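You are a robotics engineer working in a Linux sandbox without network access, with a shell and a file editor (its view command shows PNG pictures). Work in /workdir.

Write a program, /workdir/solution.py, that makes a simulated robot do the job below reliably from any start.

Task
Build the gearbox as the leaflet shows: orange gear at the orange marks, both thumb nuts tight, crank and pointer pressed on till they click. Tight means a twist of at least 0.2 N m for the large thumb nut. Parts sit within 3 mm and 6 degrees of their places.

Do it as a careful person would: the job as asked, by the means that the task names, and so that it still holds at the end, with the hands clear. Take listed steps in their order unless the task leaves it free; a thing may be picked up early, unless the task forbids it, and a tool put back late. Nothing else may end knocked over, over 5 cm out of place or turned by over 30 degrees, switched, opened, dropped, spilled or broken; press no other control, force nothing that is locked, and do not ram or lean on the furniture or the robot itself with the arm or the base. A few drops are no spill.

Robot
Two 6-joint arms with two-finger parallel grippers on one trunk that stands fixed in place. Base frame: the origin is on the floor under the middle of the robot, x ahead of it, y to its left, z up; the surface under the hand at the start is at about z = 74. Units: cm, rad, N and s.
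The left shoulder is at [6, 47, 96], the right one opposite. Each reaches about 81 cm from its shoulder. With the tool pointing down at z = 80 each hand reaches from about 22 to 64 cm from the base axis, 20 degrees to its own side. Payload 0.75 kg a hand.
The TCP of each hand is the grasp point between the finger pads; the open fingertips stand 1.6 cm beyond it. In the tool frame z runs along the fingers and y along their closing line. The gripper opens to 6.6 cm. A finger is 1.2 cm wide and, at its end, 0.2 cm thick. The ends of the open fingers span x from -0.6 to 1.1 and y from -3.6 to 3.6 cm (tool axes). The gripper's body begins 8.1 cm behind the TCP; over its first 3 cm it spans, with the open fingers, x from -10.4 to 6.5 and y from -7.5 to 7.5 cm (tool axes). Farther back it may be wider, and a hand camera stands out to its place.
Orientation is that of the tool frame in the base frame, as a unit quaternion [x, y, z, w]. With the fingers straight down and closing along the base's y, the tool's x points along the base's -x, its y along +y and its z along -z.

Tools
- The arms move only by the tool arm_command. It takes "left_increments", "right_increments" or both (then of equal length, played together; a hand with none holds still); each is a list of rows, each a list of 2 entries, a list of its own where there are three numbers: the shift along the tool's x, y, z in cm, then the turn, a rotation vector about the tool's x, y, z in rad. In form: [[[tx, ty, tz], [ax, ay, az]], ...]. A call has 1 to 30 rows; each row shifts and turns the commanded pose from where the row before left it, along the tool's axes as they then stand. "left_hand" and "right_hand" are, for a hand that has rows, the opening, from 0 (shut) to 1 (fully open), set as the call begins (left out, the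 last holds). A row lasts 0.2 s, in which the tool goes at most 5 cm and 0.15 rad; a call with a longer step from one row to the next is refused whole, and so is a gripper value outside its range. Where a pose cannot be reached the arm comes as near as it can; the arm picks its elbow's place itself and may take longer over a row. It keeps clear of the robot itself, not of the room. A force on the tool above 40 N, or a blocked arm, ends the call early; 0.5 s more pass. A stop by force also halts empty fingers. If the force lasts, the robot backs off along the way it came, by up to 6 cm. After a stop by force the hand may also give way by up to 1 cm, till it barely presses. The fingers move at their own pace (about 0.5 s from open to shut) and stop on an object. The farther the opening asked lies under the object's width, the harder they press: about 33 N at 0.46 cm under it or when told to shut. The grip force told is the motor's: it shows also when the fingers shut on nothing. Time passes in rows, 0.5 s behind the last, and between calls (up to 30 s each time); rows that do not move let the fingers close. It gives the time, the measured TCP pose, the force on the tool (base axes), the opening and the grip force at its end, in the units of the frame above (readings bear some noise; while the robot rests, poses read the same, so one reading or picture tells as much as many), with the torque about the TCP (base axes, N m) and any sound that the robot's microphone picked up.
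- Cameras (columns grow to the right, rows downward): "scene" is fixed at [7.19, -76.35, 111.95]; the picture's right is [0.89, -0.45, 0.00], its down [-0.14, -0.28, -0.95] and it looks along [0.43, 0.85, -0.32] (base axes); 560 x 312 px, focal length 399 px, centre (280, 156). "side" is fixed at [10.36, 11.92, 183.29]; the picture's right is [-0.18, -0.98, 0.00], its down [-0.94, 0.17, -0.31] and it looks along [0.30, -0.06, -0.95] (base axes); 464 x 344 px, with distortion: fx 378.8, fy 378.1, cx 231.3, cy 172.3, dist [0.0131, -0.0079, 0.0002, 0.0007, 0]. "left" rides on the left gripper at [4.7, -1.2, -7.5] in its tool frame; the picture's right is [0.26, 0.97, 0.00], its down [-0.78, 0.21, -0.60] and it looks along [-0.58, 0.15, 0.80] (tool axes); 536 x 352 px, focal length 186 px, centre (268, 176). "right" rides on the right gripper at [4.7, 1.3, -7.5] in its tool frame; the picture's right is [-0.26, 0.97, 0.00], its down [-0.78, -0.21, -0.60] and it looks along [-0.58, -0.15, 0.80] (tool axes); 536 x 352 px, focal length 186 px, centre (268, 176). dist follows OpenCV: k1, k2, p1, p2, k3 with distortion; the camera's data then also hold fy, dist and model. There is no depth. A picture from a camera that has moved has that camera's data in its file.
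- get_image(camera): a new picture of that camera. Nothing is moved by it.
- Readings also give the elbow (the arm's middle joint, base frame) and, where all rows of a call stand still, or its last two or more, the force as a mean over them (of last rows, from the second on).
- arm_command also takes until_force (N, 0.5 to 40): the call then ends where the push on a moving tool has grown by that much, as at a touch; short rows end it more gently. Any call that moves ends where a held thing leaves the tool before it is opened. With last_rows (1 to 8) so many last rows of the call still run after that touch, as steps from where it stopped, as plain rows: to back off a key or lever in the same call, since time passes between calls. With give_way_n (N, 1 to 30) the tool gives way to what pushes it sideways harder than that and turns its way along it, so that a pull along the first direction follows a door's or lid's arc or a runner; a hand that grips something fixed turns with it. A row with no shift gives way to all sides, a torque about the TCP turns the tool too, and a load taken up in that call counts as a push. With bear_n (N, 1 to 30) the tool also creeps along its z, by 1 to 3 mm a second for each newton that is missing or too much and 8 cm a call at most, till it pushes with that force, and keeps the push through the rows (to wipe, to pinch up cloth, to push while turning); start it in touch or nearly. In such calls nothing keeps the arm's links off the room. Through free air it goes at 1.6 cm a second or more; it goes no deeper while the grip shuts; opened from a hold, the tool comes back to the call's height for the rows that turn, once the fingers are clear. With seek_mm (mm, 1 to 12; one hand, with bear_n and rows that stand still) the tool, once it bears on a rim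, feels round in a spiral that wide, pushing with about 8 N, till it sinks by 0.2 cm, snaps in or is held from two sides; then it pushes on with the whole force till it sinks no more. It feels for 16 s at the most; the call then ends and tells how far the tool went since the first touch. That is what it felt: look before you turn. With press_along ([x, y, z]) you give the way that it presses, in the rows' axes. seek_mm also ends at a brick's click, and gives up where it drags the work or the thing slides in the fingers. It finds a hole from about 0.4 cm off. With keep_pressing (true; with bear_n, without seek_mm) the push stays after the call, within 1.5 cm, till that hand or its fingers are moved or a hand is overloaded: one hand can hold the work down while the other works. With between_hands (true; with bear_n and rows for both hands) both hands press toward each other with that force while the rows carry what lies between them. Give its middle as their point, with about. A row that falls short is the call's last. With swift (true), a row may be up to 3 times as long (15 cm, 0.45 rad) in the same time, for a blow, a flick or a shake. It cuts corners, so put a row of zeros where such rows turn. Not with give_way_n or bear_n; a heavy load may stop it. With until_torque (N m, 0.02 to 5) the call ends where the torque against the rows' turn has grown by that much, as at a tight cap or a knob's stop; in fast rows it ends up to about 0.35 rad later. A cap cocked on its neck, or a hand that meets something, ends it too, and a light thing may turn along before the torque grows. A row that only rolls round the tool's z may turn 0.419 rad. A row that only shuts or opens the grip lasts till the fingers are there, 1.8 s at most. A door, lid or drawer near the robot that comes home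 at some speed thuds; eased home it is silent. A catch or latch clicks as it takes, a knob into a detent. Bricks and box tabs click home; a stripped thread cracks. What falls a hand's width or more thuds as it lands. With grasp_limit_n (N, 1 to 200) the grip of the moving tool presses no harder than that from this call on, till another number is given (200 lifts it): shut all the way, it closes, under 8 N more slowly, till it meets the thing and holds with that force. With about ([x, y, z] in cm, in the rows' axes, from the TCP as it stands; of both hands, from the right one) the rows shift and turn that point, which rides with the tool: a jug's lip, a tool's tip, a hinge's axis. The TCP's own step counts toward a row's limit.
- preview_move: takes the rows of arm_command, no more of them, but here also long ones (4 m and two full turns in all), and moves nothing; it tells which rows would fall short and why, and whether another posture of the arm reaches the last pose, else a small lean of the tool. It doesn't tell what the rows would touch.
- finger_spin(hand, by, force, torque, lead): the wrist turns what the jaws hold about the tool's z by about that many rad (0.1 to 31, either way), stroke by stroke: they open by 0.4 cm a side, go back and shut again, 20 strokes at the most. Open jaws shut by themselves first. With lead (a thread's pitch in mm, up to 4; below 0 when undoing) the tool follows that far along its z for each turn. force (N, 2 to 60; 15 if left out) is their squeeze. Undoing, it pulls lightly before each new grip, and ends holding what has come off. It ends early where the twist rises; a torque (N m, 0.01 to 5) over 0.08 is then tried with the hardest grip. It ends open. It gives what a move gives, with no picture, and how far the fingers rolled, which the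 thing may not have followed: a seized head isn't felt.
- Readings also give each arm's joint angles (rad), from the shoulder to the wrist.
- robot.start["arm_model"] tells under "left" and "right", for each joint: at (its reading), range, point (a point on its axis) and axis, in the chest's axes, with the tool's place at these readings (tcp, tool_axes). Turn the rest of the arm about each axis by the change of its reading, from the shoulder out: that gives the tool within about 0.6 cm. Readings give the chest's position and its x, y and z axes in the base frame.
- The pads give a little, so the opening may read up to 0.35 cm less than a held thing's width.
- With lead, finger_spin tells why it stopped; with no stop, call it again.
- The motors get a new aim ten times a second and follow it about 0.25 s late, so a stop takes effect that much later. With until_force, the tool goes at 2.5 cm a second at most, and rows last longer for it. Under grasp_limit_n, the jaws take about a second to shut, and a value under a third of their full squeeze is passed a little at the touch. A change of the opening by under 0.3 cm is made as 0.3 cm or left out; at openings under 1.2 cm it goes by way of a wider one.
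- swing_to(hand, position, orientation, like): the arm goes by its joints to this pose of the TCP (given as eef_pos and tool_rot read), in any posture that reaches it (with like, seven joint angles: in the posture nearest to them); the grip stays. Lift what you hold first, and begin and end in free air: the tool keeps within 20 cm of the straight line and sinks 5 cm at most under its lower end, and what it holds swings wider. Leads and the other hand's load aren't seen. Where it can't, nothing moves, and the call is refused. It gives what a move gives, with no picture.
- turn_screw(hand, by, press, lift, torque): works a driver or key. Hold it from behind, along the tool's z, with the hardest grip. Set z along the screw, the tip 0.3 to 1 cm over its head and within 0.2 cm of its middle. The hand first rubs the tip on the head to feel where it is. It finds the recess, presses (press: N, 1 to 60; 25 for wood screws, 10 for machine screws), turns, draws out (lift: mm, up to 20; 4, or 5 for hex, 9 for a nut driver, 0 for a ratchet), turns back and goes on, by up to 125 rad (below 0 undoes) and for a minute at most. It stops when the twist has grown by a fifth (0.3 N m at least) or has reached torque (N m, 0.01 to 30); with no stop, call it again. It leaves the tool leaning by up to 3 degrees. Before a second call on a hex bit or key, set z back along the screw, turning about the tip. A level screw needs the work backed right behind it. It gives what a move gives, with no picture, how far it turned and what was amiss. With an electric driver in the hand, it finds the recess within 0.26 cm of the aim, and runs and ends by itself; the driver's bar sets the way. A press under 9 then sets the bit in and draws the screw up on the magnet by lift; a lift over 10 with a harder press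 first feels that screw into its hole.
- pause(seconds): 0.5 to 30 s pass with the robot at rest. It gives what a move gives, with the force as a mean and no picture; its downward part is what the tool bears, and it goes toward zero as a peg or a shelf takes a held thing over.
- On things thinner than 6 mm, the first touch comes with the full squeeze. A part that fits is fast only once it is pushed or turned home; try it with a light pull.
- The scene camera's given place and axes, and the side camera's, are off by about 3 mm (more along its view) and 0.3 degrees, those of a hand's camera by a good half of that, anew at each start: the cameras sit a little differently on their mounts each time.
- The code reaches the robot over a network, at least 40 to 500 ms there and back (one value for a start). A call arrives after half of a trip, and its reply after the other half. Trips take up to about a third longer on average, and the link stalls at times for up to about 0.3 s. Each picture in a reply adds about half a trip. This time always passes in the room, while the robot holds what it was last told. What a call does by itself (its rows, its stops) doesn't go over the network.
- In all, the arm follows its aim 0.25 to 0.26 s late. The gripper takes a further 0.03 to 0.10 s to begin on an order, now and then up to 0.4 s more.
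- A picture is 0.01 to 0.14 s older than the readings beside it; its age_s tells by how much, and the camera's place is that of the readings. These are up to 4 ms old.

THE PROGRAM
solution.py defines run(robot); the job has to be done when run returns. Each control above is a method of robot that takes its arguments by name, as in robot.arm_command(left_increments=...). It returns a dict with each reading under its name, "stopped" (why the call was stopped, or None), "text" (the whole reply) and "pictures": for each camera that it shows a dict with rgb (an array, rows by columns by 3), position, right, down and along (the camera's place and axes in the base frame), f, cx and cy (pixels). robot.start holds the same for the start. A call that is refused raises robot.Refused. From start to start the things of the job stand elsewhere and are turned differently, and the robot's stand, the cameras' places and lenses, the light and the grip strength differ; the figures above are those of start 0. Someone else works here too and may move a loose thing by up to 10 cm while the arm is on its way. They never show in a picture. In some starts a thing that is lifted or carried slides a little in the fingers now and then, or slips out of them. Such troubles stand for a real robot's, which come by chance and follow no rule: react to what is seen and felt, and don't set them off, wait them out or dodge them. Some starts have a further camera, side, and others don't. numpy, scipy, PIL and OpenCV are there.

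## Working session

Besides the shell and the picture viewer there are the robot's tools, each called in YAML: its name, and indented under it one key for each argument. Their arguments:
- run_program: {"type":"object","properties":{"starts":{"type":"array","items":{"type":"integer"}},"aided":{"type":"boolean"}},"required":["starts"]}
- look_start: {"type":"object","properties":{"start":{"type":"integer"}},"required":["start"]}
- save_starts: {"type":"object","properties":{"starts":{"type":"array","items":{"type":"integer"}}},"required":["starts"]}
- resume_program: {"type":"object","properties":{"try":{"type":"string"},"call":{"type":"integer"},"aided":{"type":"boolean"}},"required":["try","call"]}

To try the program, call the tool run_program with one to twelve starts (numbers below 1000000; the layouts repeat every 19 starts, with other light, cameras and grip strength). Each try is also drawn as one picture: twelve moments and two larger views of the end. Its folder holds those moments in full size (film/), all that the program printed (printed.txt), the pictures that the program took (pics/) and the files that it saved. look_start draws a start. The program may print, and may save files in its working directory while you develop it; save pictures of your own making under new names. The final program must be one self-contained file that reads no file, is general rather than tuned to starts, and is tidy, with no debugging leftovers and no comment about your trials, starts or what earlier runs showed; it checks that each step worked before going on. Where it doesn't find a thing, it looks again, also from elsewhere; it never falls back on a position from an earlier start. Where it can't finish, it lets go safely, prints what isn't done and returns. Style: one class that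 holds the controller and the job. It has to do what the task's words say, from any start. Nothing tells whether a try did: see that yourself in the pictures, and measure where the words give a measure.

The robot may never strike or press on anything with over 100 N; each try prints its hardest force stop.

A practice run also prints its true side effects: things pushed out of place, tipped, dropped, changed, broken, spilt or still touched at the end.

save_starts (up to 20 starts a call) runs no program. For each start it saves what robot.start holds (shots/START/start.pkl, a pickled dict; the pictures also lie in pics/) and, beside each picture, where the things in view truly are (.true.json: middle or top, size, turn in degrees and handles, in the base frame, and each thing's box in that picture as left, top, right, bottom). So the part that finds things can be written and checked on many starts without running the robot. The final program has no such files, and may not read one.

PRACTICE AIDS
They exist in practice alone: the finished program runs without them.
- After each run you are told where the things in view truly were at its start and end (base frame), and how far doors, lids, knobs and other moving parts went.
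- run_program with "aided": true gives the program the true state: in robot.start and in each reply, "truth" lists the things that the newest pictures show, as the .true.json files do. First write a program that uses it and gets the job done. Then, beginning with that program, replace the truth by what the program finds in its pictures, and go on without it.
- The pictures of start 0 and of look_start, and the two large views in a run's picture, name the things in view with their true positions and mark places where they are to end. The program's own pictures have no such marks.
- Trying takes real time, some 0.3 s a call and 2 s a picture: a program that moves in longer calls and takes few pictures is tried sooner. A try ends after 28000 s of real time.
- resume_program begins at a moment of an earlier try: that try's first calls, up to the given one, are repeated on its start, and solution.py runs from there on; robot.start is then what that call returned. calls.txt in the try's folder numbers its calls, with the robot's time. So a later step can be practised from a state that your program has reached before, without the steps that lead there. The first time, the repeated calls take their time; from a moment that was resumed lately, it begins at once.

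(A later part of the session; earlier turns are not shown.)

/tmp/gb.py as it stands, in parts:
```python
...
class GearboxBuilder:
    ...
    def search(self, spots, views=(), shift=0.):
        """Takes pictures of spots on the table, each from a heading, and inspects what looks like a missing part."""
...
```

View /workdir/view/a.png

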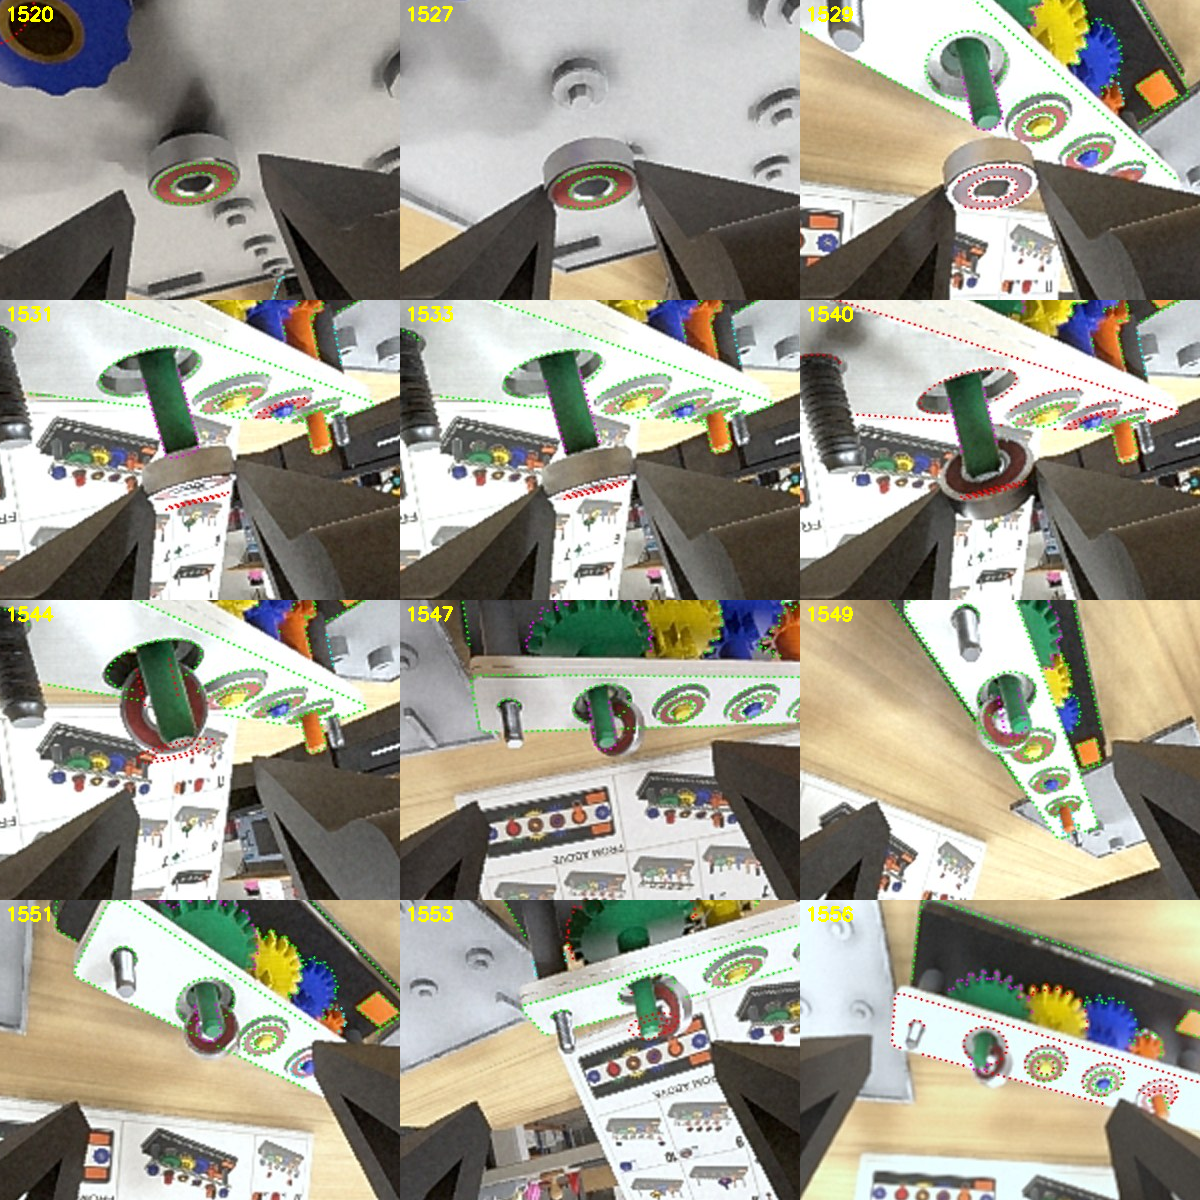

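```bash
cd /workdir; cat src/c_core.py
```

```text
# ---------------------------------------------------------------- the controller

JOINT_OFFSET = np.array([.015, .012, .014, .04, .022, .05])
JOINT_WANDER = np.array([.002, .002, .003, .006, .005, .006])
NO_PUSH = np.zeros(3)
REGRIP = 2.5
AREA = np.array([[17, -62], [90, 82]])
GRID = np.mgrid[AREA[0, 0]:AREA[1, 0], AREA[0, 1]:AREA[1, 1], TABLE:TABLE + 1].reshape(3, -1).T
BASE_SHIFTS = np.array([frame([.4 * x, .4 * y, 0], about_z(.03 * angle)) for x, y, angle in product((0, -1, 1, -2, 2), repeat=3)])
BRIDGE_SHIFTS = np.array([frame([x, 0, 0]) for x in np.r_[0, np.arange(-3, 3.1, .3)]])
SIDES = ((.7, .3), (-.3, .3), (.2, 0), (1.1, .5))


def unseen(part, level=.4):
    """Whether the last picture should have shown a part and didn't."""
    return part.support is not None and part.support < level


def tool_for(target, held, like=None):
    """The tool pose that brings a part held so to the target; with like, the part may spin to keep the tool so."""
    if like is None:
        return target @ inverse(held)
    rot = aligning(like @ held[:3, 2], target[:3, 2]) @ like
    return frame(target[:3, 3] - rot @ held[:3, 3], rot)


def cheapest_way(cost):
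    """The cost and the (grip, place) pairs of the cheapest way from place 0 to place 1, in up to four grips."""
    reached, steps, best = np.r_[0, np.full(cost.shape[1] - 1, np.inf)], [], (np.inf, [])
    for count in range(4):
        taken = reached + cost
        put = taken.min(1)[:, None] + cost + REGRIP * (count > 0)
        steps.append((taken.argmin(1), put.argmin(0)))
        reached = put.min(0)
        if reached[1] < best[0]:
            way, place = [], 1
            for source, by in reversed(steps):
                way = [(by[place], source[by[place]]), (by[place], place)] + way
                place = source[by[place]]
            best = reached[1], way
        reached[:2] = np.inf
    return best


def apart(found, distance):
    """Those of the findings that don't lie near an earlier one."""
    return [one for k, one in enumerate(found) if all(np.linalg.norm((one.centre - other.centre)[:2]) > distance for other in found[:k])]


class Setback(Exception):
    """Something went wrong that another attempt may put right."""


class Unfinished(Exception):
    """A step could not be done."""


class GearboxBuilder:
    """Builds the gearbox with two soft arms.

    One Kalman filter holds the poses of all parts, the errors of the joints and the mounts of the hand cameras.
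    Every picture corrects it by the parts' outlines, and every move is aimed with it.
    """

    def __init__(self, robot):
        self.robot = robot
        self.cov = np.zeros((0, 0))
        self.things = []
        self.hands = [self.new_hand(name) for name in ('left', 'right')]
        self.base = self.new_part('base', base_shape())
        bearing, sleeve, nut = bearing_shape(), sleeve_shape(), nut_shape()
        self.gears = [self.new_part(f'{colour} gear', gear_shape(colour, *more)) for colour, *more in (
            ('orange', 10, 1.68, 9.3, False), ('blue', 22, 1.74, 7.7, True),
            ('yellow', 22, 2.74, 7.7, True), ('green', 22, 3.74, 9.3, False))]
        self.pointer = self.new_part('pointer', pointer_shape())
        self.crank = self.new_part('crank', crank_shape())
        self.sleeves = [self.new_part('sleeve', sleeve) for _ in STUDS]
        self.bridge = self.new_part('bridge', bridge_shape())
        self.nuts = [self.new_part('thumb nut', nut) for _ in STUDS]
        self.bearings = [self.new_part('bearing', bearing) for _ in range(8)]
        self.parts = [thing for thing in self.things if thing.shape]
        self.leaflet = None
        self.wood, self.paper = np.zeros((2, len(GRID)))
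        self.reply = robot.start
        self.clicked = False
        self.takes, self.shunned, self.doubts = [], [], []

    # ------------------------------------------------------------ what is known

    def new_thing(self, name, sigmas, **more):
        at = slice(len(self.cov), len(self.cov) + len(sigmas))
        self.cov = block_diag(self.cov, np.diag(np.square(sigmas)))
        self.things.append(Record(**{'name': name, 'at': at, 'parent': None, 'pose': None, 'shape': None, **more}))
        return self.things[-1]

    def new_part(self, name, kind):
        return self.new_thing(name, np.zeros(6), shape=kind, seat=None, support=None, last=None)

    def new_hand(self, name):
        start = self.robot.start
        shoulder = np.add(start['arm_model'][name]['point'][1], np.round(start['chest position'], 1))
        hand = self.new_thing(name, np.r_[JOINT_OFFSET, JOINT_WANDER], shoulder=shoulder, side=np.sign(shoulder[1]),
                              error=np.zeros(12), held=None, joints=None, gain=np.ones(3), bias=np.zeros(6), push=NO_PUSH, synced=False, parked=False)
        self.read(hand, start)
        hand.command = links(shoulder, hand.joints)[0]
        picture = start['pictures'][name]
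        axes = Rotation.from_matrix(np.array([picture[key] for key in ('right', 'down', 'along')]).T).as_matrix()
        hand.camera = self.new_thing('camera', [.15, .15, .2, .004, .004, .004], parent=hand,
                                     pose=inverse(hand.command) @ frame(picture['position'], axes))
        return hand

    def read(self, hand, reply):
        pose = frame(reply[f'{hand.name}_eef_pos'], Rotation.from_quat(reply[f'{hand.name}_tool_rot']).as_matrix())
        self.set_joints(hand, joints_for(hand.shoulder, pose)[0])
        hand.opening = reply[f'{hand.name}_opening']
        hand.force = np.array(reply.get(f'{hand.name}_mean force', reply[f'{hand.name}_wrist_force']))
        hand.twist = reply[f'{hand.name}_torque'][2]

    def set_joints(self, hand, joints):
        """The joints' passing errors fade as the arm moves on."""
        if hand.joints is not None:
            kept = math.exp(-np.linalg.norm(joints - hand.joints))
            at = slice(hand.at.start + 6, hand.at.stop)
            hand.error[6:] *= kept
            self.cov[at] *= kept
            self.cov[:, at] *= kept
            self.cov[at, at] += np.diag(JOINT_WANDER ** 2 * (1 - kept ** 2))
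        hand.joints = joints

    def pose_of(self, thing):
        if hasattr(thing, 'joints'):
            return links(thing.shoulder, thing.joints + thing.error[:6] + thing.error[6:])[0]
        return thing.pose if thing.parent is None else self.pose_of(thing.parent) @ thing.pose

    def jacobian(self, thing):
        """The twist of a thing about the origin for a change of each number in the filter."""
        if thing is None:
            return np.zeros((6, len(self.cov)))
        out = self.jacobian(thing.parent)
        if hasattr(thing, 'joints'):
            _, points, axes = links(thing.shoulder, thing.joints + thing.error[:6] + thing.error[6:])
            out[:, thing.at] = np.tile(np.c_[np.cross(points, axes), axes].T, 2)
        elif thing.at is not None:
            axes = np.eye(3) if thing.parent is None else self.pose_of(thing.parent)[:3, :3]
            out[:, thing.at] = lever(self.pose_of(thing)[:3, 3], axes)
        return out

    def change(self, step):
        for thing in self.things:
            part = step[thing.at]
            if hasattr(thing, 'joints'):
                thing.error += part
            elif thing.pose is not None and part.any():
                thing.pose = frame(thing.pose[:3, 3] + part[:3], turn(part[3:]) @ thing.pose[:3, :3])

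    def loosen(self, thing, sigmas, about=None):
        """Allows for a thing having shifted, and turned about a point, by about so much, in its parent's frame."""
        spread = lever(np.zeros(3) if about is None else about - thing.pose[:3, 3], np.eye(3)) * sigmas
        self.cov[thing.at, thing.at] += spread @ spread.T

    def assume(self, thing, pose, sigmas, parent=None):
        """Forgets what was known of a thing and takes it to be at a pose in its parent's frame."""
        thing.pose, thing.parent = pose, parent
        self.cov[thing.at] = self.cov[:, thing.at] = 0
        self.loosen(thing, sigmas)

    def attach(self, thing, parent, sigmas):
        """From now on the thing rides with this parent."""
        pose = self.pose_of(thing)
        carrier = np.eye(4) if parent is None else self.pose_of(parent)
        rows = np.linalg.solve(lever(pose[:3, 3], carrier[:3, :3]), self.jacobian(thing) - self.jacobian(parent))
        self.cov[thing.at] = rows @ self.cov
        self.cov[:, thing.at] = self.cov @ rows.T
        thing.pose, thing.parent = inverse(carrier) @ pose, parent
        self.loosen(thing, sigmas)

    def pin(self, thing, other, pose, sigmas, axes):
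        """Takes as measured that a thing stands to another as it would at this pose; the sigmas are in the given axes."""
        now = self.pose_of(thing)
        rows = np.linalg.solve(lever(now[:3, 3], axes), self.jacobian(thing) - self.jacobian(other))
        miss = np.r_[(pose - now)[:3, 3] @ axes, turn_vector(pose[:3, :3] @ now[:3, :3].T) @ axes]
        gain = self.cov @ rows.T @ np.linalg.inv(rows @ self.cov @ rows.T + np.diag(np.square(sigmas)))
        self.change(gain @ miss)
        self.cov -= gain @ rows @ self.cov

    # ------------------------------------------------------------ seeing

    def photograph(self, hand):
        picture = self.robot.get_image(camera=hand.name)['pictures'][hand.name]
        rgb = picture['rgb'][:int(picture['cy'] + .4 * picture['f'])]
        gain = wood_gain(rgb)
        if gain is not None:
            hand.gain = gain
        view = Record(hand=hand, joints=hand.joints, camera=self.pose_of(hand.camera), rgb=(rgb * hand.gain).astype(np.float32),
                      f=picture['f'], centre=np.array([picture['cx'], picture['cy']]) - .5)
        view.maps = colour_maps(view.rgb)
        view.masks = colour_masks(view)
        covered = np.zeros(rgb.shape[:2], np.uint8)
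        for part in finger(-1, hand.opening) + finger(1, hand.opening):
            fill(covered, hull(view, apply(inverse(hand.camera.pose), part.points))[1])
        view.free = 255 - cv2.dilate(covered, np.ones((7, 7), np.uint8))
        return view

    def in_view(self, view, farthest=45.):
        to_camera = inverse(view.camera)
        found = []
        for part in self.parts:
            if part.pose is not None:
                centre = apply(to_camera @ self.pose_of(part), part.shape.centre)
                if -part.shape.radius < centre[2] and np.linalg.norm(centre) < farthest + part.shape.radius:
                    pixels = project(view, apply(to_camera @ self.pose_of(part), part.shape.points))
                    if (pixels.max(0) > 0).all() and (pixels.min(0) < view.free.shape[::-1]).all():
                        found.append(part)
        return found

    def visible_outline(self, view, thing, others):
        """A thing's outline, but for what other parts hide and what is dark before the dark base."""
        camera, pose = self.pose_of(view.hand.camera), self.pose_of(thing)
        samples = outline(view, thing.shape.edges, inverse(camera) @ pose)
        points, eye = apply(pose, samples.points), camera[:3, 3]
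        rays = (points - eye) / np.linalg.norm(points - eye, axis=1)[:, None]
        keep = np.ones(len(points), bool)
        for other in others:
            to_other = inverse(self.pose_of(other))
            toward = apply(inverse(to_other), other.shape.centre) - eye
            near = toward @ toward - (rays @ toward) ** 2 < (other.shape.radius + .3) ** 2
            solids = [part for part in other.shape.bulk if other is not thing or part.colour is None]
            if near.any() and (other is not thing or thing is self.base):
                keep[near] &= ~hidden(solids, apply(to_other, eye), apply(to_other, points[near]), .12)
            if other is self.base and thing is not self.base:
                keep &= ~(np.isin(samples.colours, ('dark', 'slate')) & hidden(solids[:1], apply(to_other, eye), apply(to_other, points + 40 * rays), .3))
        return select(samples, keep)

    def match_teeth(self, view, gear):
        """Spins a gear's model so that its teeth lie where the picture has them."""
        teeth = gear.shape.teeth
        angles = np.arange(8 * teeth.count) * np.pi / (4 * teeth.count)
        points = np.c_[ring(teeth.radius, count=len(angles)), np.full(len(angles), teeth.level)]
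        pixels = project(view, apply(inverse(self.pose_of(view.hand.camera)) @ self.pose_of(gear), points))[None]
        free = (pick(view.free, pixels)[0] > 200) & (pixels[0] > 0).all(1)
        level = pick(view.maps[gear.shape.colour], pixels)[0]
        level = (level - sum(np.roll(level, k) for k in range(-4, 4)) / 8) * free
        wave = level @ np.exp(1j * teeth.count * angles)
        if abs(wave) > 2:
            gear.pose = spun(gear.pose, np.angle(wave) / teeth.count)
            axis = gear.pose[:3, 2]
            self.cov[gear.at, gear.at][3:, 3:] += np.outer(axis, axis) * (.5 / teeth.count) ** 2

    def edge_rows(self, view, thing, samples, share, farthest=24):
        """How far the picture's edges lie from a thing's outline, and how a twist of the thing moves that."""
        camera = self.pose_of(view.hand.camera)
        points = apply(self.pose_of(thing), samples.points)
        seen = apply(inverse(camera), points)
        slope = np.c_[samples.normals, -(samples.normals * seen[:, :2]).sum(1) / seen[:, 2]]
        slope = view.f / seen[:, 2:] * slope @ camera[:3, :3].T
        rows = np.c_[slope, np.cross(points, slope)]
        relative = self.jacobian(thing) - self.jacobian(view.hand.camera)
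        spread = np.sqrt(np.maximum(((rows @ (relative @ self.cov @ relative.T)) * rows).sum(1), 0))
        reach = int(max(3, share * min(2.5 * np.percentile(spread, 80), farthest)))
        found, clear = find_edges(view, project(view, seen), samples.normals, samples.colours, reach)
        return Record(rows=rows, relative=relative, found=found, clear=clear > .14, sigmas=samples.sigmas, reach=reach)

    def correct(self, view, things, farthest=24):
        """Fits the things' outlines to the picture; each thing's support tells how much of its outline was found."""
        others, total, samples, gain = self.in_view(view), np.zeros(len(self.cov)), {}, None
        for thing in things:
            thing.support = None
        for stage, share in enumerate((1, .5, .25, .1, 0)):
            fits = []
            for thing in things:
                if stage in (0, 2):
                    if thing.shape.teeth:
                        self.match_teeth(view, thing)
                    samples[id(thing)] = self.visible_outline(view, thing, others)
                if len(samples[id(thing)].points) >= (40 if thing is self.base else 14):
                    fit = self.edge_rows(view, thing, samples[id(thing)], share, farthest)
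                    if stage >= 3:
                        thing.support = np.mean(fit.clear & (np.abs(fit.found) < 1.2 + .3 * fit.sigmas))
                    if stage < 3 or thing.support > .4:
                        fits.append(fit)
            step, gain = self.solve(fits, total)
            self.change(step)
            total += step
        if gain is not None:
            self.cov -= gain @ self.cov
            self.cov = (self.cov + self.cov.T) / 2
        view.camera = self.pose_of(view.hand.camera)

    def solve(self, fits, total):
        """One robust step of the filter, given how far it has gone from its prior, and the filter's gain."""
        if not fits:
            return -total, None
        relative = np.vstack([fit.relative for fit in fits])
        spread = self.cov @ relative.T
        step = np.zeros(len(total))
        for _ in range(3):
            weights, pulls = [], []
            for fit in fits:
                scale = fit.sigmas * max(.6, fit.reach / 4)
                miss = (fit.found - fit.rows @ (fit.relative @ step)) / scale
                weight = fit.clear / scale ** 2 / (1 + miss ** 2) / max(1, len(scale) / 30)
                swell = fit.rows.T @ weight / (weight.sum() + 1 / .25 ** 2)
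                weights.append(fit.rows.T @ (fit.rows * weight[:, None]) - np.outer(swell, fit.rows.T @ weight))
                pulls.append(fit.rows.T @ (weight * fit.found) - swell * (weight @ fit.found))
            weight = block_diag(*weights)
            blend = spread @ np.linalg.inv(np.eye(len(weight)) + weight @ relative @ spread)
            step = blend @ (np.concatenate(pulls) + weight @ relative @ total) - total
        return step, blend @ weight @ relative

    def fit_mount(self, hand):
        """Finds how the camera sits on the hand, from the fingertips against the brighter of two backgrounds."""
        view = self.photograph(hand)
        first = self.robot.start['pictures'][hand.name]['rgb'][:len(view.rgb)]
        view.rgb = np.maximum(view.rgb, first * hand.gain).astype(np.float32)
        view.maps, view.free = colour_maps(view.rgb), np.full_like(view.free, 255)
        tips, total = Record(parent=hand, pose=np.eye(4), at=None), np.zeros(len(self.cov))
        for share in (1.3, .7, .4, .2, 0):
            samples = outline(view, [finger(side, hand.opening)[0] for side in (-1, 1)], inverse(hand.camera.pose))
            step, gain = self.solve([self.edge_rows(view, tips, select(samples, samples.points[:, 2] > -.8), share)], total)
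            self.change(step)
            total += step
        self.cov -= gain @ self.cov

    def refit(self, view, part, poses, margin=0.):
        """Starts the fit of a part's outline from the likeliest of some poses. True if that beats the first by a margin."""
        others, scores = self.in_view(view), []
        for part.pose in poses:
            scores.append(outline_match(view, self.visible_outline(view, part, others), inverse(view.camera) @ self.pose_of(part), 7))
        best = np.argmax(scores) if max(scores) > scores[0] + margin else 0
        part.pose = poses[best]
        return best > 0

    def look(self, hand):
        """Corrects the filter by a new picture; the base and the bridge are sought farther off where they fit badly."""
        view = self.photograph(hand)
        self.cov[hand.at, hand.at][6:, 6:] += np.diag(np.square(.25 * JOINT_WANDER))
        for part in self.parts:
            part.support = None
        self.correct(view, self.in_view(view, 32.))
        for part, level, shifts, sigmas in ((self.base, .45, BASE_SHIFTS, [.2, .2, 0, 0, 0, .02]),
                                            (self.bridge, .7, BRIDGE_SHIFTS, [.2, .2, .2, 0, 0, .02])):
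            if part.seat is None and unseen(part, level) and self.refit(view, part, part.pose @ shifts, .1):
                self.loosen(part, sigmas)
                self.correct(view, self.in_view(view, 32.))
        return view
```

```bash
cd /workdir; sed -n '/^def colour_maps/,/^def colour_masks/p' src/a_geo.py; grep -n -A22 "^def colour_masks" src/a_geo.py; grep -n -A5 "^def unseen" src/*.py; grep -n -A22 "    def refit" src/e_find.py; cat tools/sub.py
```

```text
def colour_maps(rgb):
    """For each colour a picture that is higher on things of that colour than around them."""
    r, g, b = cv2.split(cv2.log(cv2.GaussianBlur(rgb, (0, 0), .8) + 6))
    x, y = r - g, g - b
    lit = ramp(np.maximum(r, np.maximum(g, b)), 3.3, 3.7)
    return {
        'orange': lit * ramp(x, .17, .47) * ramp(y - .35 * x, .08, .25),
        'yellow': lit * ramp(y, .5, .85) * ramp(x, .42, .3) * ramp(x, -.35, -.2),
        'green': lit * ramp(x, -.08, -.45) * ramp(y, -.15, .05),
        'blue': lit * ramp(y, -.15, -.6) * ramp(x, .25, .1),
        'red': lit * ramp(x, .35, .75) * ramp(y - .35 * x, .15, -.05) * ramp(y, -.3, -.18),
        'seal': lit * ramp(x - np.abs(y), .03, .3),
        'dark': -1.2 * r,
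        'slate': -1.2 * r + .6 * ramp(r - b, .4, .15),
        'white': 2.5 * b,
    }


def colour_masks(view):
257:def colour_masks(view):
258-    """For each colour, and for wood and for pale grey, the pixels that have it, by one or more thresholds."""
259-    r, g, b = cv2.split(cv2.GaussianBlur(view.rgb, (0, 0), .8) + 6)
260-    x, y = np.log(r / g), np.log(g / b)
261-    grey, dull = ((np.hypot(x, y) < most) | (np.maximum(r, np.maximum(g, b)) < 45) for most in (.22, .45))
262-    masks = {colour: [view.maps[colour] > level for level in (.5, .22)] for colour in COLOURS[1:7]}
263-    masks['grey'], masks['dull'] = [grey], [dull]
264-    masks['dark'] = [grey & (g < 105), grey & (g < 130), dull & (g < 80), dull & (g < 110)]
265-    masks['white'] = [grey & (b > level) for level in (222, 200, 240)]
266-    clipped = r > .96 * r.max()
267-    masks['wood'] = [(.045 - .12 * clipped < x) & (x < .245) & (np.abs(y - .33) < .15 + .03 * clipped) & (r > 80)]
268-    masks['pale'] = [(np.hypot(x, y - .03) < .15) & (g > 115)]
269-    return masks
270-
271-
272-def project(view, points):
273-    """Pixels of points that are given in the camera's frame."""
274-    return view.f * points[:, :2] / np.maximum(points[:, 2:], .05) + view.centre
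275-
276-
277-def pick(picture, pixels, outside=None):
278-    pixels = pixels.astype(np.float32)
279-    border = cv2.BORDER_REPLICATE if outside is None else cv2.BORDER_CONSTANT
src/c_core.py:16:def unseen(part, level=.4):
src/c_core.py-17-    """Whether the last picture should have shown a part and didn't."""
src/c_core.py-18-    return part.support is not None and part.support < level
src/c_core.py-19-
src/c_core.py-20-
src/c_core.py-21-def tool_for(target, held, like=None):
def sub(f,a,b,n=1):
    f='/workdir/src/'+f if '/' not in f else f
    s=open(f).read(); assert s.count(a)>=1,(f,a); assert n==0 or s.count(a)==1,('many',f,a); open(f,'w').write(s.replace(a,b))
```

```bash
cd /workdir; cat > tools/heldsup.py <<'E'
import re,glob,sys,collections
tot=collections.Counter(); low=collections.defaultdict(list)
for f in sorted(glob.glob('/workdir/runs/0[34]*_start*/log.txt')):
    run=f.split('/')[3]
    if int(run[:3])<int(sys.argv[1]): continue
    held=None; step=None; last=None
    for l in open(f):
        m=re.match(r'\[(\d+) ',l); n=m and m.group(1)
        if '=== STEP' in l: step=int(l.split('STEP')[1].split()[0])
        m=re.search(r'TAKE (.*?) (left|right) .*grip (\S+)',l)
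        if m: name,g=m.group(1),m.group(3)
        if 'in hand' in l: held=name; tot[name]+=1
        if held and 'REFIT '+held in l: low[held].append(f'{run[:3]}:{run[9:]}:{n} s{step} g{g} '+re.sub(r' +',' ',l.split('REFIT '+held)[1].strip()))
        if 'RELEASE' in l or 'LOSE' in l: held=None
for k in tot: print(k,tot[k],len(low[k]))
for k in sys.argv[2:]: print('\n'.join(low[k]))
E
python tools/heldsup.py 37 bearing | cut -c1-120 | head -70
```

```text
Traceback (most recent call last):
  File "/workdir/tools/heldsup.py", line 9, in <module>
    if '=== STEP' in l: step=int(l.split('STEP')[1].split()[0])
                             ~~~^^^^^^^^^^^^^^^^^^^^^^^^^^^^^^^
ValueError: invalid literal for int() with base 10: "',k,step.parts[0].name);"
```

```bash
cd /workdir; sed -i "s/if '=== STEP' in l:/if '] === STEP' in l:/" tools/heldsup.py; python tools/heldsup.py 37 bearing | cut -c1-120 | head -70
```

```text
bearing 329 21
orange gear 36 0
blue gear 37 1
yellow gear 39 0
green gear 38 0
sleeve 102 43
bridge 53 3
thumb nut 59 0
pointer 22 0
crank 19 1
037:88:243 s3 g42.0 [ 0.01 0. -0.01] [ 0. 1. -0.]
037:88:245 s3 g42.0 [ 0.01 0. -0.01] [-0. 1. 0.]
037:95:423 s1 g22.0 [ 0.02 0. -0.01] [-0. 1. 0.]
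037:95:429 s1 g22.0 [ 0.02 0. -0.01] [-0. 1. -0.]
039:110:144 s0 g42.0 [ 0.06 0. -0.52] [-0. 16. -0.]
039:110:147 s0 g42.0 [-0.07 0. 0.11] [-0. -7. 0.]
039:111:223 s3 g47.0 [-0.11 0. -0.33] [-0. 9. 0.]
039:111:238 s3 g47.0 [-0.05 0. 0.09] [ 0. -7. -0.]
039:111:241 s3 g47.0 [-0.57 0. 0.12] [ 0. -30. -0.]
039:111:243 s3 g47.0 [0.42 0. 0.11] [-0. 32. 0.]
039:111:245 s3 g47.0 [-0.44 0. -0.05] [ 0. -15. -0.]
039:111:259 s3 g47.0 [-0.28 0. 0.1 ] [ -0. -46. -0.]
039:113:604 s12 g29.0 [ 0.15 0. -0.09] [-0. 9. 0.]
039:113:608 s12 g29.0 [ 0.01 0. -0.01] [-0. 1. 0.]
039:113:612 s12 g29.0 [ 0.01 0. -0.01] [-0. 1. -0.]
040:121:160 s1 g22.0 [ 0.01 0. -0.01] [-0. 1. 0.]
040:125:296 s0 g22.0 [0.31 0. 0.08] [ 0. 16. -0.]
040:125:300 s0 g22.0 [ 0.01 0. -0.01] [-0. 1. 0.]
040:125:1529 s14 g36.0 [ 0.09 0. -0.41] [-0. 16. -0.]
040:125:1531 s14 g36.0 [0.27 0. 0.14] [-0. 1. -0.]
040:125:1540 s14 g36.0 [0.26 0. 0.15] [0. 0. 0.]
```

```bash
cd /workdir; cat > tools/heldsup.py <<'E'
import re,glob,sys,collections
tot=collections.Counter(); low=collections.defaultdict(list)
for f in sorted(glob.glob('/workdir/runs/0[345]*_start*/log.txt')):
    run=f.split('/')[3]
    if int(run[:3])<int(sys.argv[1]): continue
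    held=None; step=None; last=None; L=open(f).readlines()
    for i,l in enumerate(L):
        m=re.match(r'\[(\d+) ',l); n=m and m.group(1)
        if '] === STEP' in l: step=int(l.split('STEP')[1].split()[0])
        m=re.search(r'TAKE (.*?) (left|right) .*grip (\S+)',l)
        if m: name,g=m.group(1),m.group(3)
        if 'in hand' in l: held=name; tot[name]+=1
        if held and 'REFIT '+held in l:
            sup=lambda t:'/'.join(re.findall(held[:4]+r':(\S+)',t))
            nx=next((x for x in L[i+1:] if ' look ' in x),'')
            low[held].append(f'{run[:3]}:{run[9:]}:{n} s{step} g{g} '+re.sub(r' +',' ',l.split('REFIT '+held)[1].strip())+f' was {sup(L[i-1])} next {sup(nx)}')
        if 'RELEASE' in l or 'LOSE' in l: held=None
for k in tot: print(k,tot[k],len(low[k]))
for k in sys.argv[2:]: print(k); print('\n'.join(low[k]))
E
python tools/heldsup.py 39 sleeve bridge crank bearing "blue gear"| cut -c1-120 | head -70
```

```text
bearing 263 17
orange gear 24 0
blue gear 25 1
yellow gear 25 0
green gear 26 0
sleeve 69 22
bridge 34 3
thumb nut 59 0
pointer 22 0
crank 19 1
sleeve
039:104:414 s9 g8.0 [-0.38 0. 0.34] [ 0. -6. -0.] was 0.5 next 0.6
039:104:418 s9 g8.0 [-0.05 0. 0. ] [ 0. -1. 0.] was 0.6 next 0.6
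039:104:425 s9 g8.0 [-0.95 0. -0.02] [ 0. -12. -0.] was 0.4 next 0.0
039:108:381 s8 g8.0 [-0.04 0. -0.3 ] [0. 0. 0.] was 0.1 next 0.6
039:108:392 s8 g8.0 [-0.7 0. 0.09] [ 0. -12. -0.] was 0.5 next 0.1
039:109:515 s9 g8.0 [-0.43 0. 0.03] [ 0. -6. 0.] was 0.5 next 0.8
039:109:602 s9 g8.0 [-0.04 0. 0.01] [ 0. -1. -0.] was 0.5 next 0.6
039:109:604 s9 g8.0 [-0.04 0. 0.01] [ 0. -1. -0.] was 0.6 next 0.6
039:109:606 s9 g8.0 [-0.8 0. 0.05] [ 0. -12. -0.] was 0.6 next 0.7
039:109:696 s9 g8.0 [-0.04 0. 0. ] [-0. -1. -0.] was 0.5 next 0.6
039:109:698 s9 g8.0 [-0.41 0. 0. ] [-0. -6. 0.] was 0.6 next 0.5
039:109:700 s9 g8.0 [0.02 0. 0.3 ] [0. 0. 0.] was 0.5 next 0.6
039:109:702 s9 g8.0 [0.03 0. 0.3 ] [0. 0. 0.] was 0.6 next 0.7
039:109:709 s9 g8.0 [-0.82 0. 0.22] [ -0. -12. 0.] was 0.6 next 0.6
039:109:756 s9 g8.0 [-0.04 0. 0.01] [-0. -1. -0.] was 0.5 next 0.5
039:110:479 s9 g8.0 [ 0.33 0. -0.05] [ 0. 5. -0.] was 0.6 next 0.5
039:110:483 s9 g8.0 [-0.04 0. 0.01] [-0. -1. 0.] was 0.5 next 0.6
039:114:411 s8 g8.0 [-0. 0. 0.3] [ 0. -1. 0.] was 0.5 next 0.6
039:114:470 s9 g8.0 [-0.05 0. -0.3 ] [0. 0. 0.] was 0.5 next 0.6
039:114:472 s9 g8.0 [-0.4 0. 0.07] [ 0. -6. -0.] was 0.6 next 0.6
039:114:474 s9 g8.0 [0.05 0. 0.3 ] [0. 0. 0.] was 0.6 next 0.6
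039:114:476 s9 g8.0 [0.05 0. 0.3 ] [0. 0. 0.] was 0.6 next 0.7
bridge
040:120:658 s10 g0.0 [-0.19 0. -0.12] [ -0. -16. -0.] was 0.1 next 0.1
040:120:660 s10 g0.0 [-0.17 0. -0.57] [ -0. -30. -0.] was 0.1 next 0.2
040:120:662 s10 g0.0 [ 0.07 0. -0.22] [ 0. -32. -0.] was 0.2 next 
crank
039:110:1229 s18 g58.0 [-0.12 0. 0.07] [-0. -7. 0.] was 0.5 next 
bearing
039:110:144 s0 g42.0 [ 0.06 0. -0.52] [-0. 16. -0.] was 0.5 next 0.5
039:110:147 s0 g42.0 [-0.07 0. 0.11] [-0. -7. 0.] was 0.5 next 0.6
039:111:223 s3 g47.0 [-0.11 0. -0.33] [-0. 9. 0.] was 0.3 next 0.0/0.2/0.5
039:111:238 s3 g47.0 [-0.05 0. 0.09] [ 0. -7. -0.] was 0.1/0.2/0.0/0.3 next 0.3/0.7/0.0
039:111:241 s3 g47.0 [-0.57 0. 0.12] [ 0. -30. -0.] was 0.3/0.7/0.0 next 0.0
039:111:243 s3 g47.0 [0.42 0. 0.11] [-0. 32. 0.] was 0.0 next 0.6/0.2/0.5/0.0
039:111:245 s3 g47.0 [-0.44 0. -0.05] [ 0. -15. -0.] was 0.6/0.2/0.5/0.0 next 0.0
039:111:259 s3 g47.0 [-0.28 0. 0.1 ] [ -0. -46. -0.] was 0.0 next 0.1
039:113:604 s12 g29.0 [ 0.15 0. -0.09] [-0. 9. 0.] was 0.4 next 0.5
039:113:608 s12 g29.0 [ 0.01 0. -0.01] [-0. 1. 0.] was 0.6 next 0.6
039:113:612 s12 g29.0 [ 0.01 0. -0.01] [-0. 1. -0.] was 0.6 next 0.7
040:121:160 s1 g22.0 [ 0.01 0. -0.01] [-0. 1. 0.] was 0.6 next 0.6
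040:125:296 s0 g22.0 [0.31 0. 0.08] [ 0. 16. -0.] was 0.1 next 0.0
040:125:300 s0 g22.0 [ 0.01 0. -0.01] [-0. 1. 0.] was 0.0 next 
040:125:1529 s14 g36.0 [ 0.09 0. -0.41] [-0. 16. -0.] was 0.6 next 0.0/0.6
040:125:1531 s14 g36.0 [0.27 0. 0.14] [-0. 1. -0.] was 0.0/0.6 next 0.1/0.7
040:125:1540 s14 g36.0 [0.26 0. 0.15] [0. 0. 0.] was 0.3/0.5 next 0.2/0.7
blue gear
040:127:314 s5 g-25.0 [ 0.21 0. -0.23] [0. 1. 0.] was 0.6 next 0.7
```

```bash
cd /workdir; sed -n '/^def solid/,/^def colour_maps/p' src/a_geo.py | head -90; sed -n '/^def outline(/,/^def find_edges/p' src/a_geo.py
```

```text
def solid(colour, *layers, sign=1, sigma=1., shows=None):
    """Convex hull of outlines, each given as (points, height); a single one is a flat patch.

    Its edge is looked for in the map of its colour (sign -1: it has less of it than what lies around),
    and trusted to sigma, one number or one for each layer. It may show another colour than that.
    """
    points = np.vstack([np.c_[outline, np.full(len(outline), z)] for outline, z in layers])
    sigmas = np.repeat(np.broadcast_to(sigma, len(layers)), [len(outline) for outline, _ in layers])
    flat = len(layers) == 1
    planes = None if flat else np.unique(ConvexHull(points).equations.round(4), axis=0)
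    return Record(points=points, planes=planes, colour=colour, sign=sign, sigmas=sigmas, flat=flat,
                  shows=shows or (colour if sign > 0 else None))


def cylinder(colour, radius, low, high, centre=(0, 0), chamfer=0., count=24, **more):
    layers = [(ring(radius, centre, count), low + chamfer), (ring(radius, centre, count), high - chamfer)]
    layers += [(ring(radius - chamfer, centre, count), z) for z in (low, high) if chamfer]
    return solid(colour, *layers, **more)


def prism(colour, outline, low, high, **more):
    return solid(colour, (outline, low), (outline, high), **more)


def depth_in(part, points):
    """How far the points lie outside a solid, at the least; below zero inside."""
    return (points @ part.planes[:, :3].T + part.planes[:, 3]).max(1)


def cloud(solids, spacing):
    """Points spread over the surfaces of solids."""
    found = []
    for part in solids:
        for a, b, c in part.points[ConvexHull(part.points).simplices]:
            count = int(max(np.linalg.norm(b - a), np.linalg.norm(c - a), np.linalg.norm(c - b)) / spacing * 1.5) + 1
            u, v = np.array([(i, j) for i in range(count + 1) for j in range(count + 1 - i)]).T / count
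            found.append(a + np.outer(u, b - a) + np.outer(v, c - a))
    found = np.vstack(found)
    found = found[np.argsort(-np.linalg.norm(found - found.mean(0), axis=1))]
    return found[np.unique(np.round(found / spacing), axis=0, return_index=True)[1]]


def hidden(solids, eye, points, margin):
    """Which of the points lie behind one of the solids, seen from the eye (all in the solids' frame)."""
    out = np.zeros(len(points), bool)
    rays = points - eye
    for part in solids:
        slope = rays @ part.planes[:, :3].T + 1e-12
        cross = (margin - part.planes[:, 3] - part.planes[:, :3] @ eye) / slope
        enter = np.where(slope < 0, cross, 0).max(1)
        out |= (enter < np.minimum(np.where(slope > 0, cross, 1).min(1), .975)) & (enter > 0)
    return out


# ---------------------------------------------------------------- pictures

WOOD = np.array([210., 181., 131.])
REDNESS = np.array([1, -.5, -.5])
COLOURS = (None, 'orange', 'yellow', 'green', 'blue', 'red', 'seal', 'dark', 'white')


def wood_gain(rgb):
    """Gains per channel that bring the table top in a picture to its standard colour."""
    pixels = rgb[::3, ::3].reshape(-1, 3).astype(float) + 4
    x, y = np.log(pixels[:, 0] / pixels[:, 1]), np.log(pixels[:, 1] / pixels[:, 2])
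    wood = (x > .03) & (x < .35) & (y > .18) & (y < .6) & (pixels[:, 0] > 110) & (pixels[:, 0] < 256)
    return (WOOD + 4) / np.median(pixels[wood], axis=0) if wood.sum() > 400 else None


def colour_maps(rgb):
def outline(view, solids, to_camera, step=3.):
    """Points on the outline of a thing, in its own frame, with their normals in the picture."""
    shapes, filled, rows = [], {}, []
    for part in solids:
        seen = apply(to_camera, part.points)
        order, pixels = hull(view, seen)
        if len(order) > 2 and not (part.flat and to_camera[:3, 2] @ seen[0] > 0):
            shapes.append((part, order, pixels, seen[:, 2]))
            if not part.flat:
                fill(filled.setdefault(part.colour, np.zeros(view.free.shape, np.uint8)), pixels)
    for part, order, pixels, depth in shapes:
        after = np.roll(order, -1)
        side = np.roll(pixels, -1, 0) - pixels
        length = np.hypot(*side.T) + 1e-9
        ends = np.cumsum(length)
        at = np.arange(step / 2, min(ends[-1], 6000), step)
        k = np.searchsorted(ends, at)
        share = 1 - (ends[k] - at) / length[k]
        first, second = order[k], after[k]
        weight = share * depth[first] / (share * depth[first] + (1 - share) * depth[second])
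        pixel = pixels[k] + share[:, None] * side[k]
        normal = side[k][:, ::-1] * [1, -1] / length[k][:, None]
        sigma = np.maximum(part.sigmas[first], part.sigmas[second])
        keep = (pixel > 3).all(1) & (pixel < np.array(view.free.shape[::-1]) - 4).all(1) & np.isfinite(sigma)
        if keep.any():
            keep &= pick(view.free, pixel[None])[0] > 200
            if not part.flat:
                keep &= pick(filled[part.colour], (pixel + 1.8 * normal)[None])[0] < 100
            points = part.points[first] + weight[:, None] * (part.points[second] - part.points[first])
            rows.append((points[keep], part.sign * normal[keep], np.full(keep.sum(), part.colour), sigma[keep]))
    rows.append((np.zeros((0, 3)), np.zeros((0, 2)), np.zeros(0, str), np.zeros(0)))
    return Record(**dict(zip(('points', 'normals', 'colours', 'sigmas'), map(np.concatenate, zip(*rows)))))


def find_edges(view, pixels, normals, colours, reach):
```

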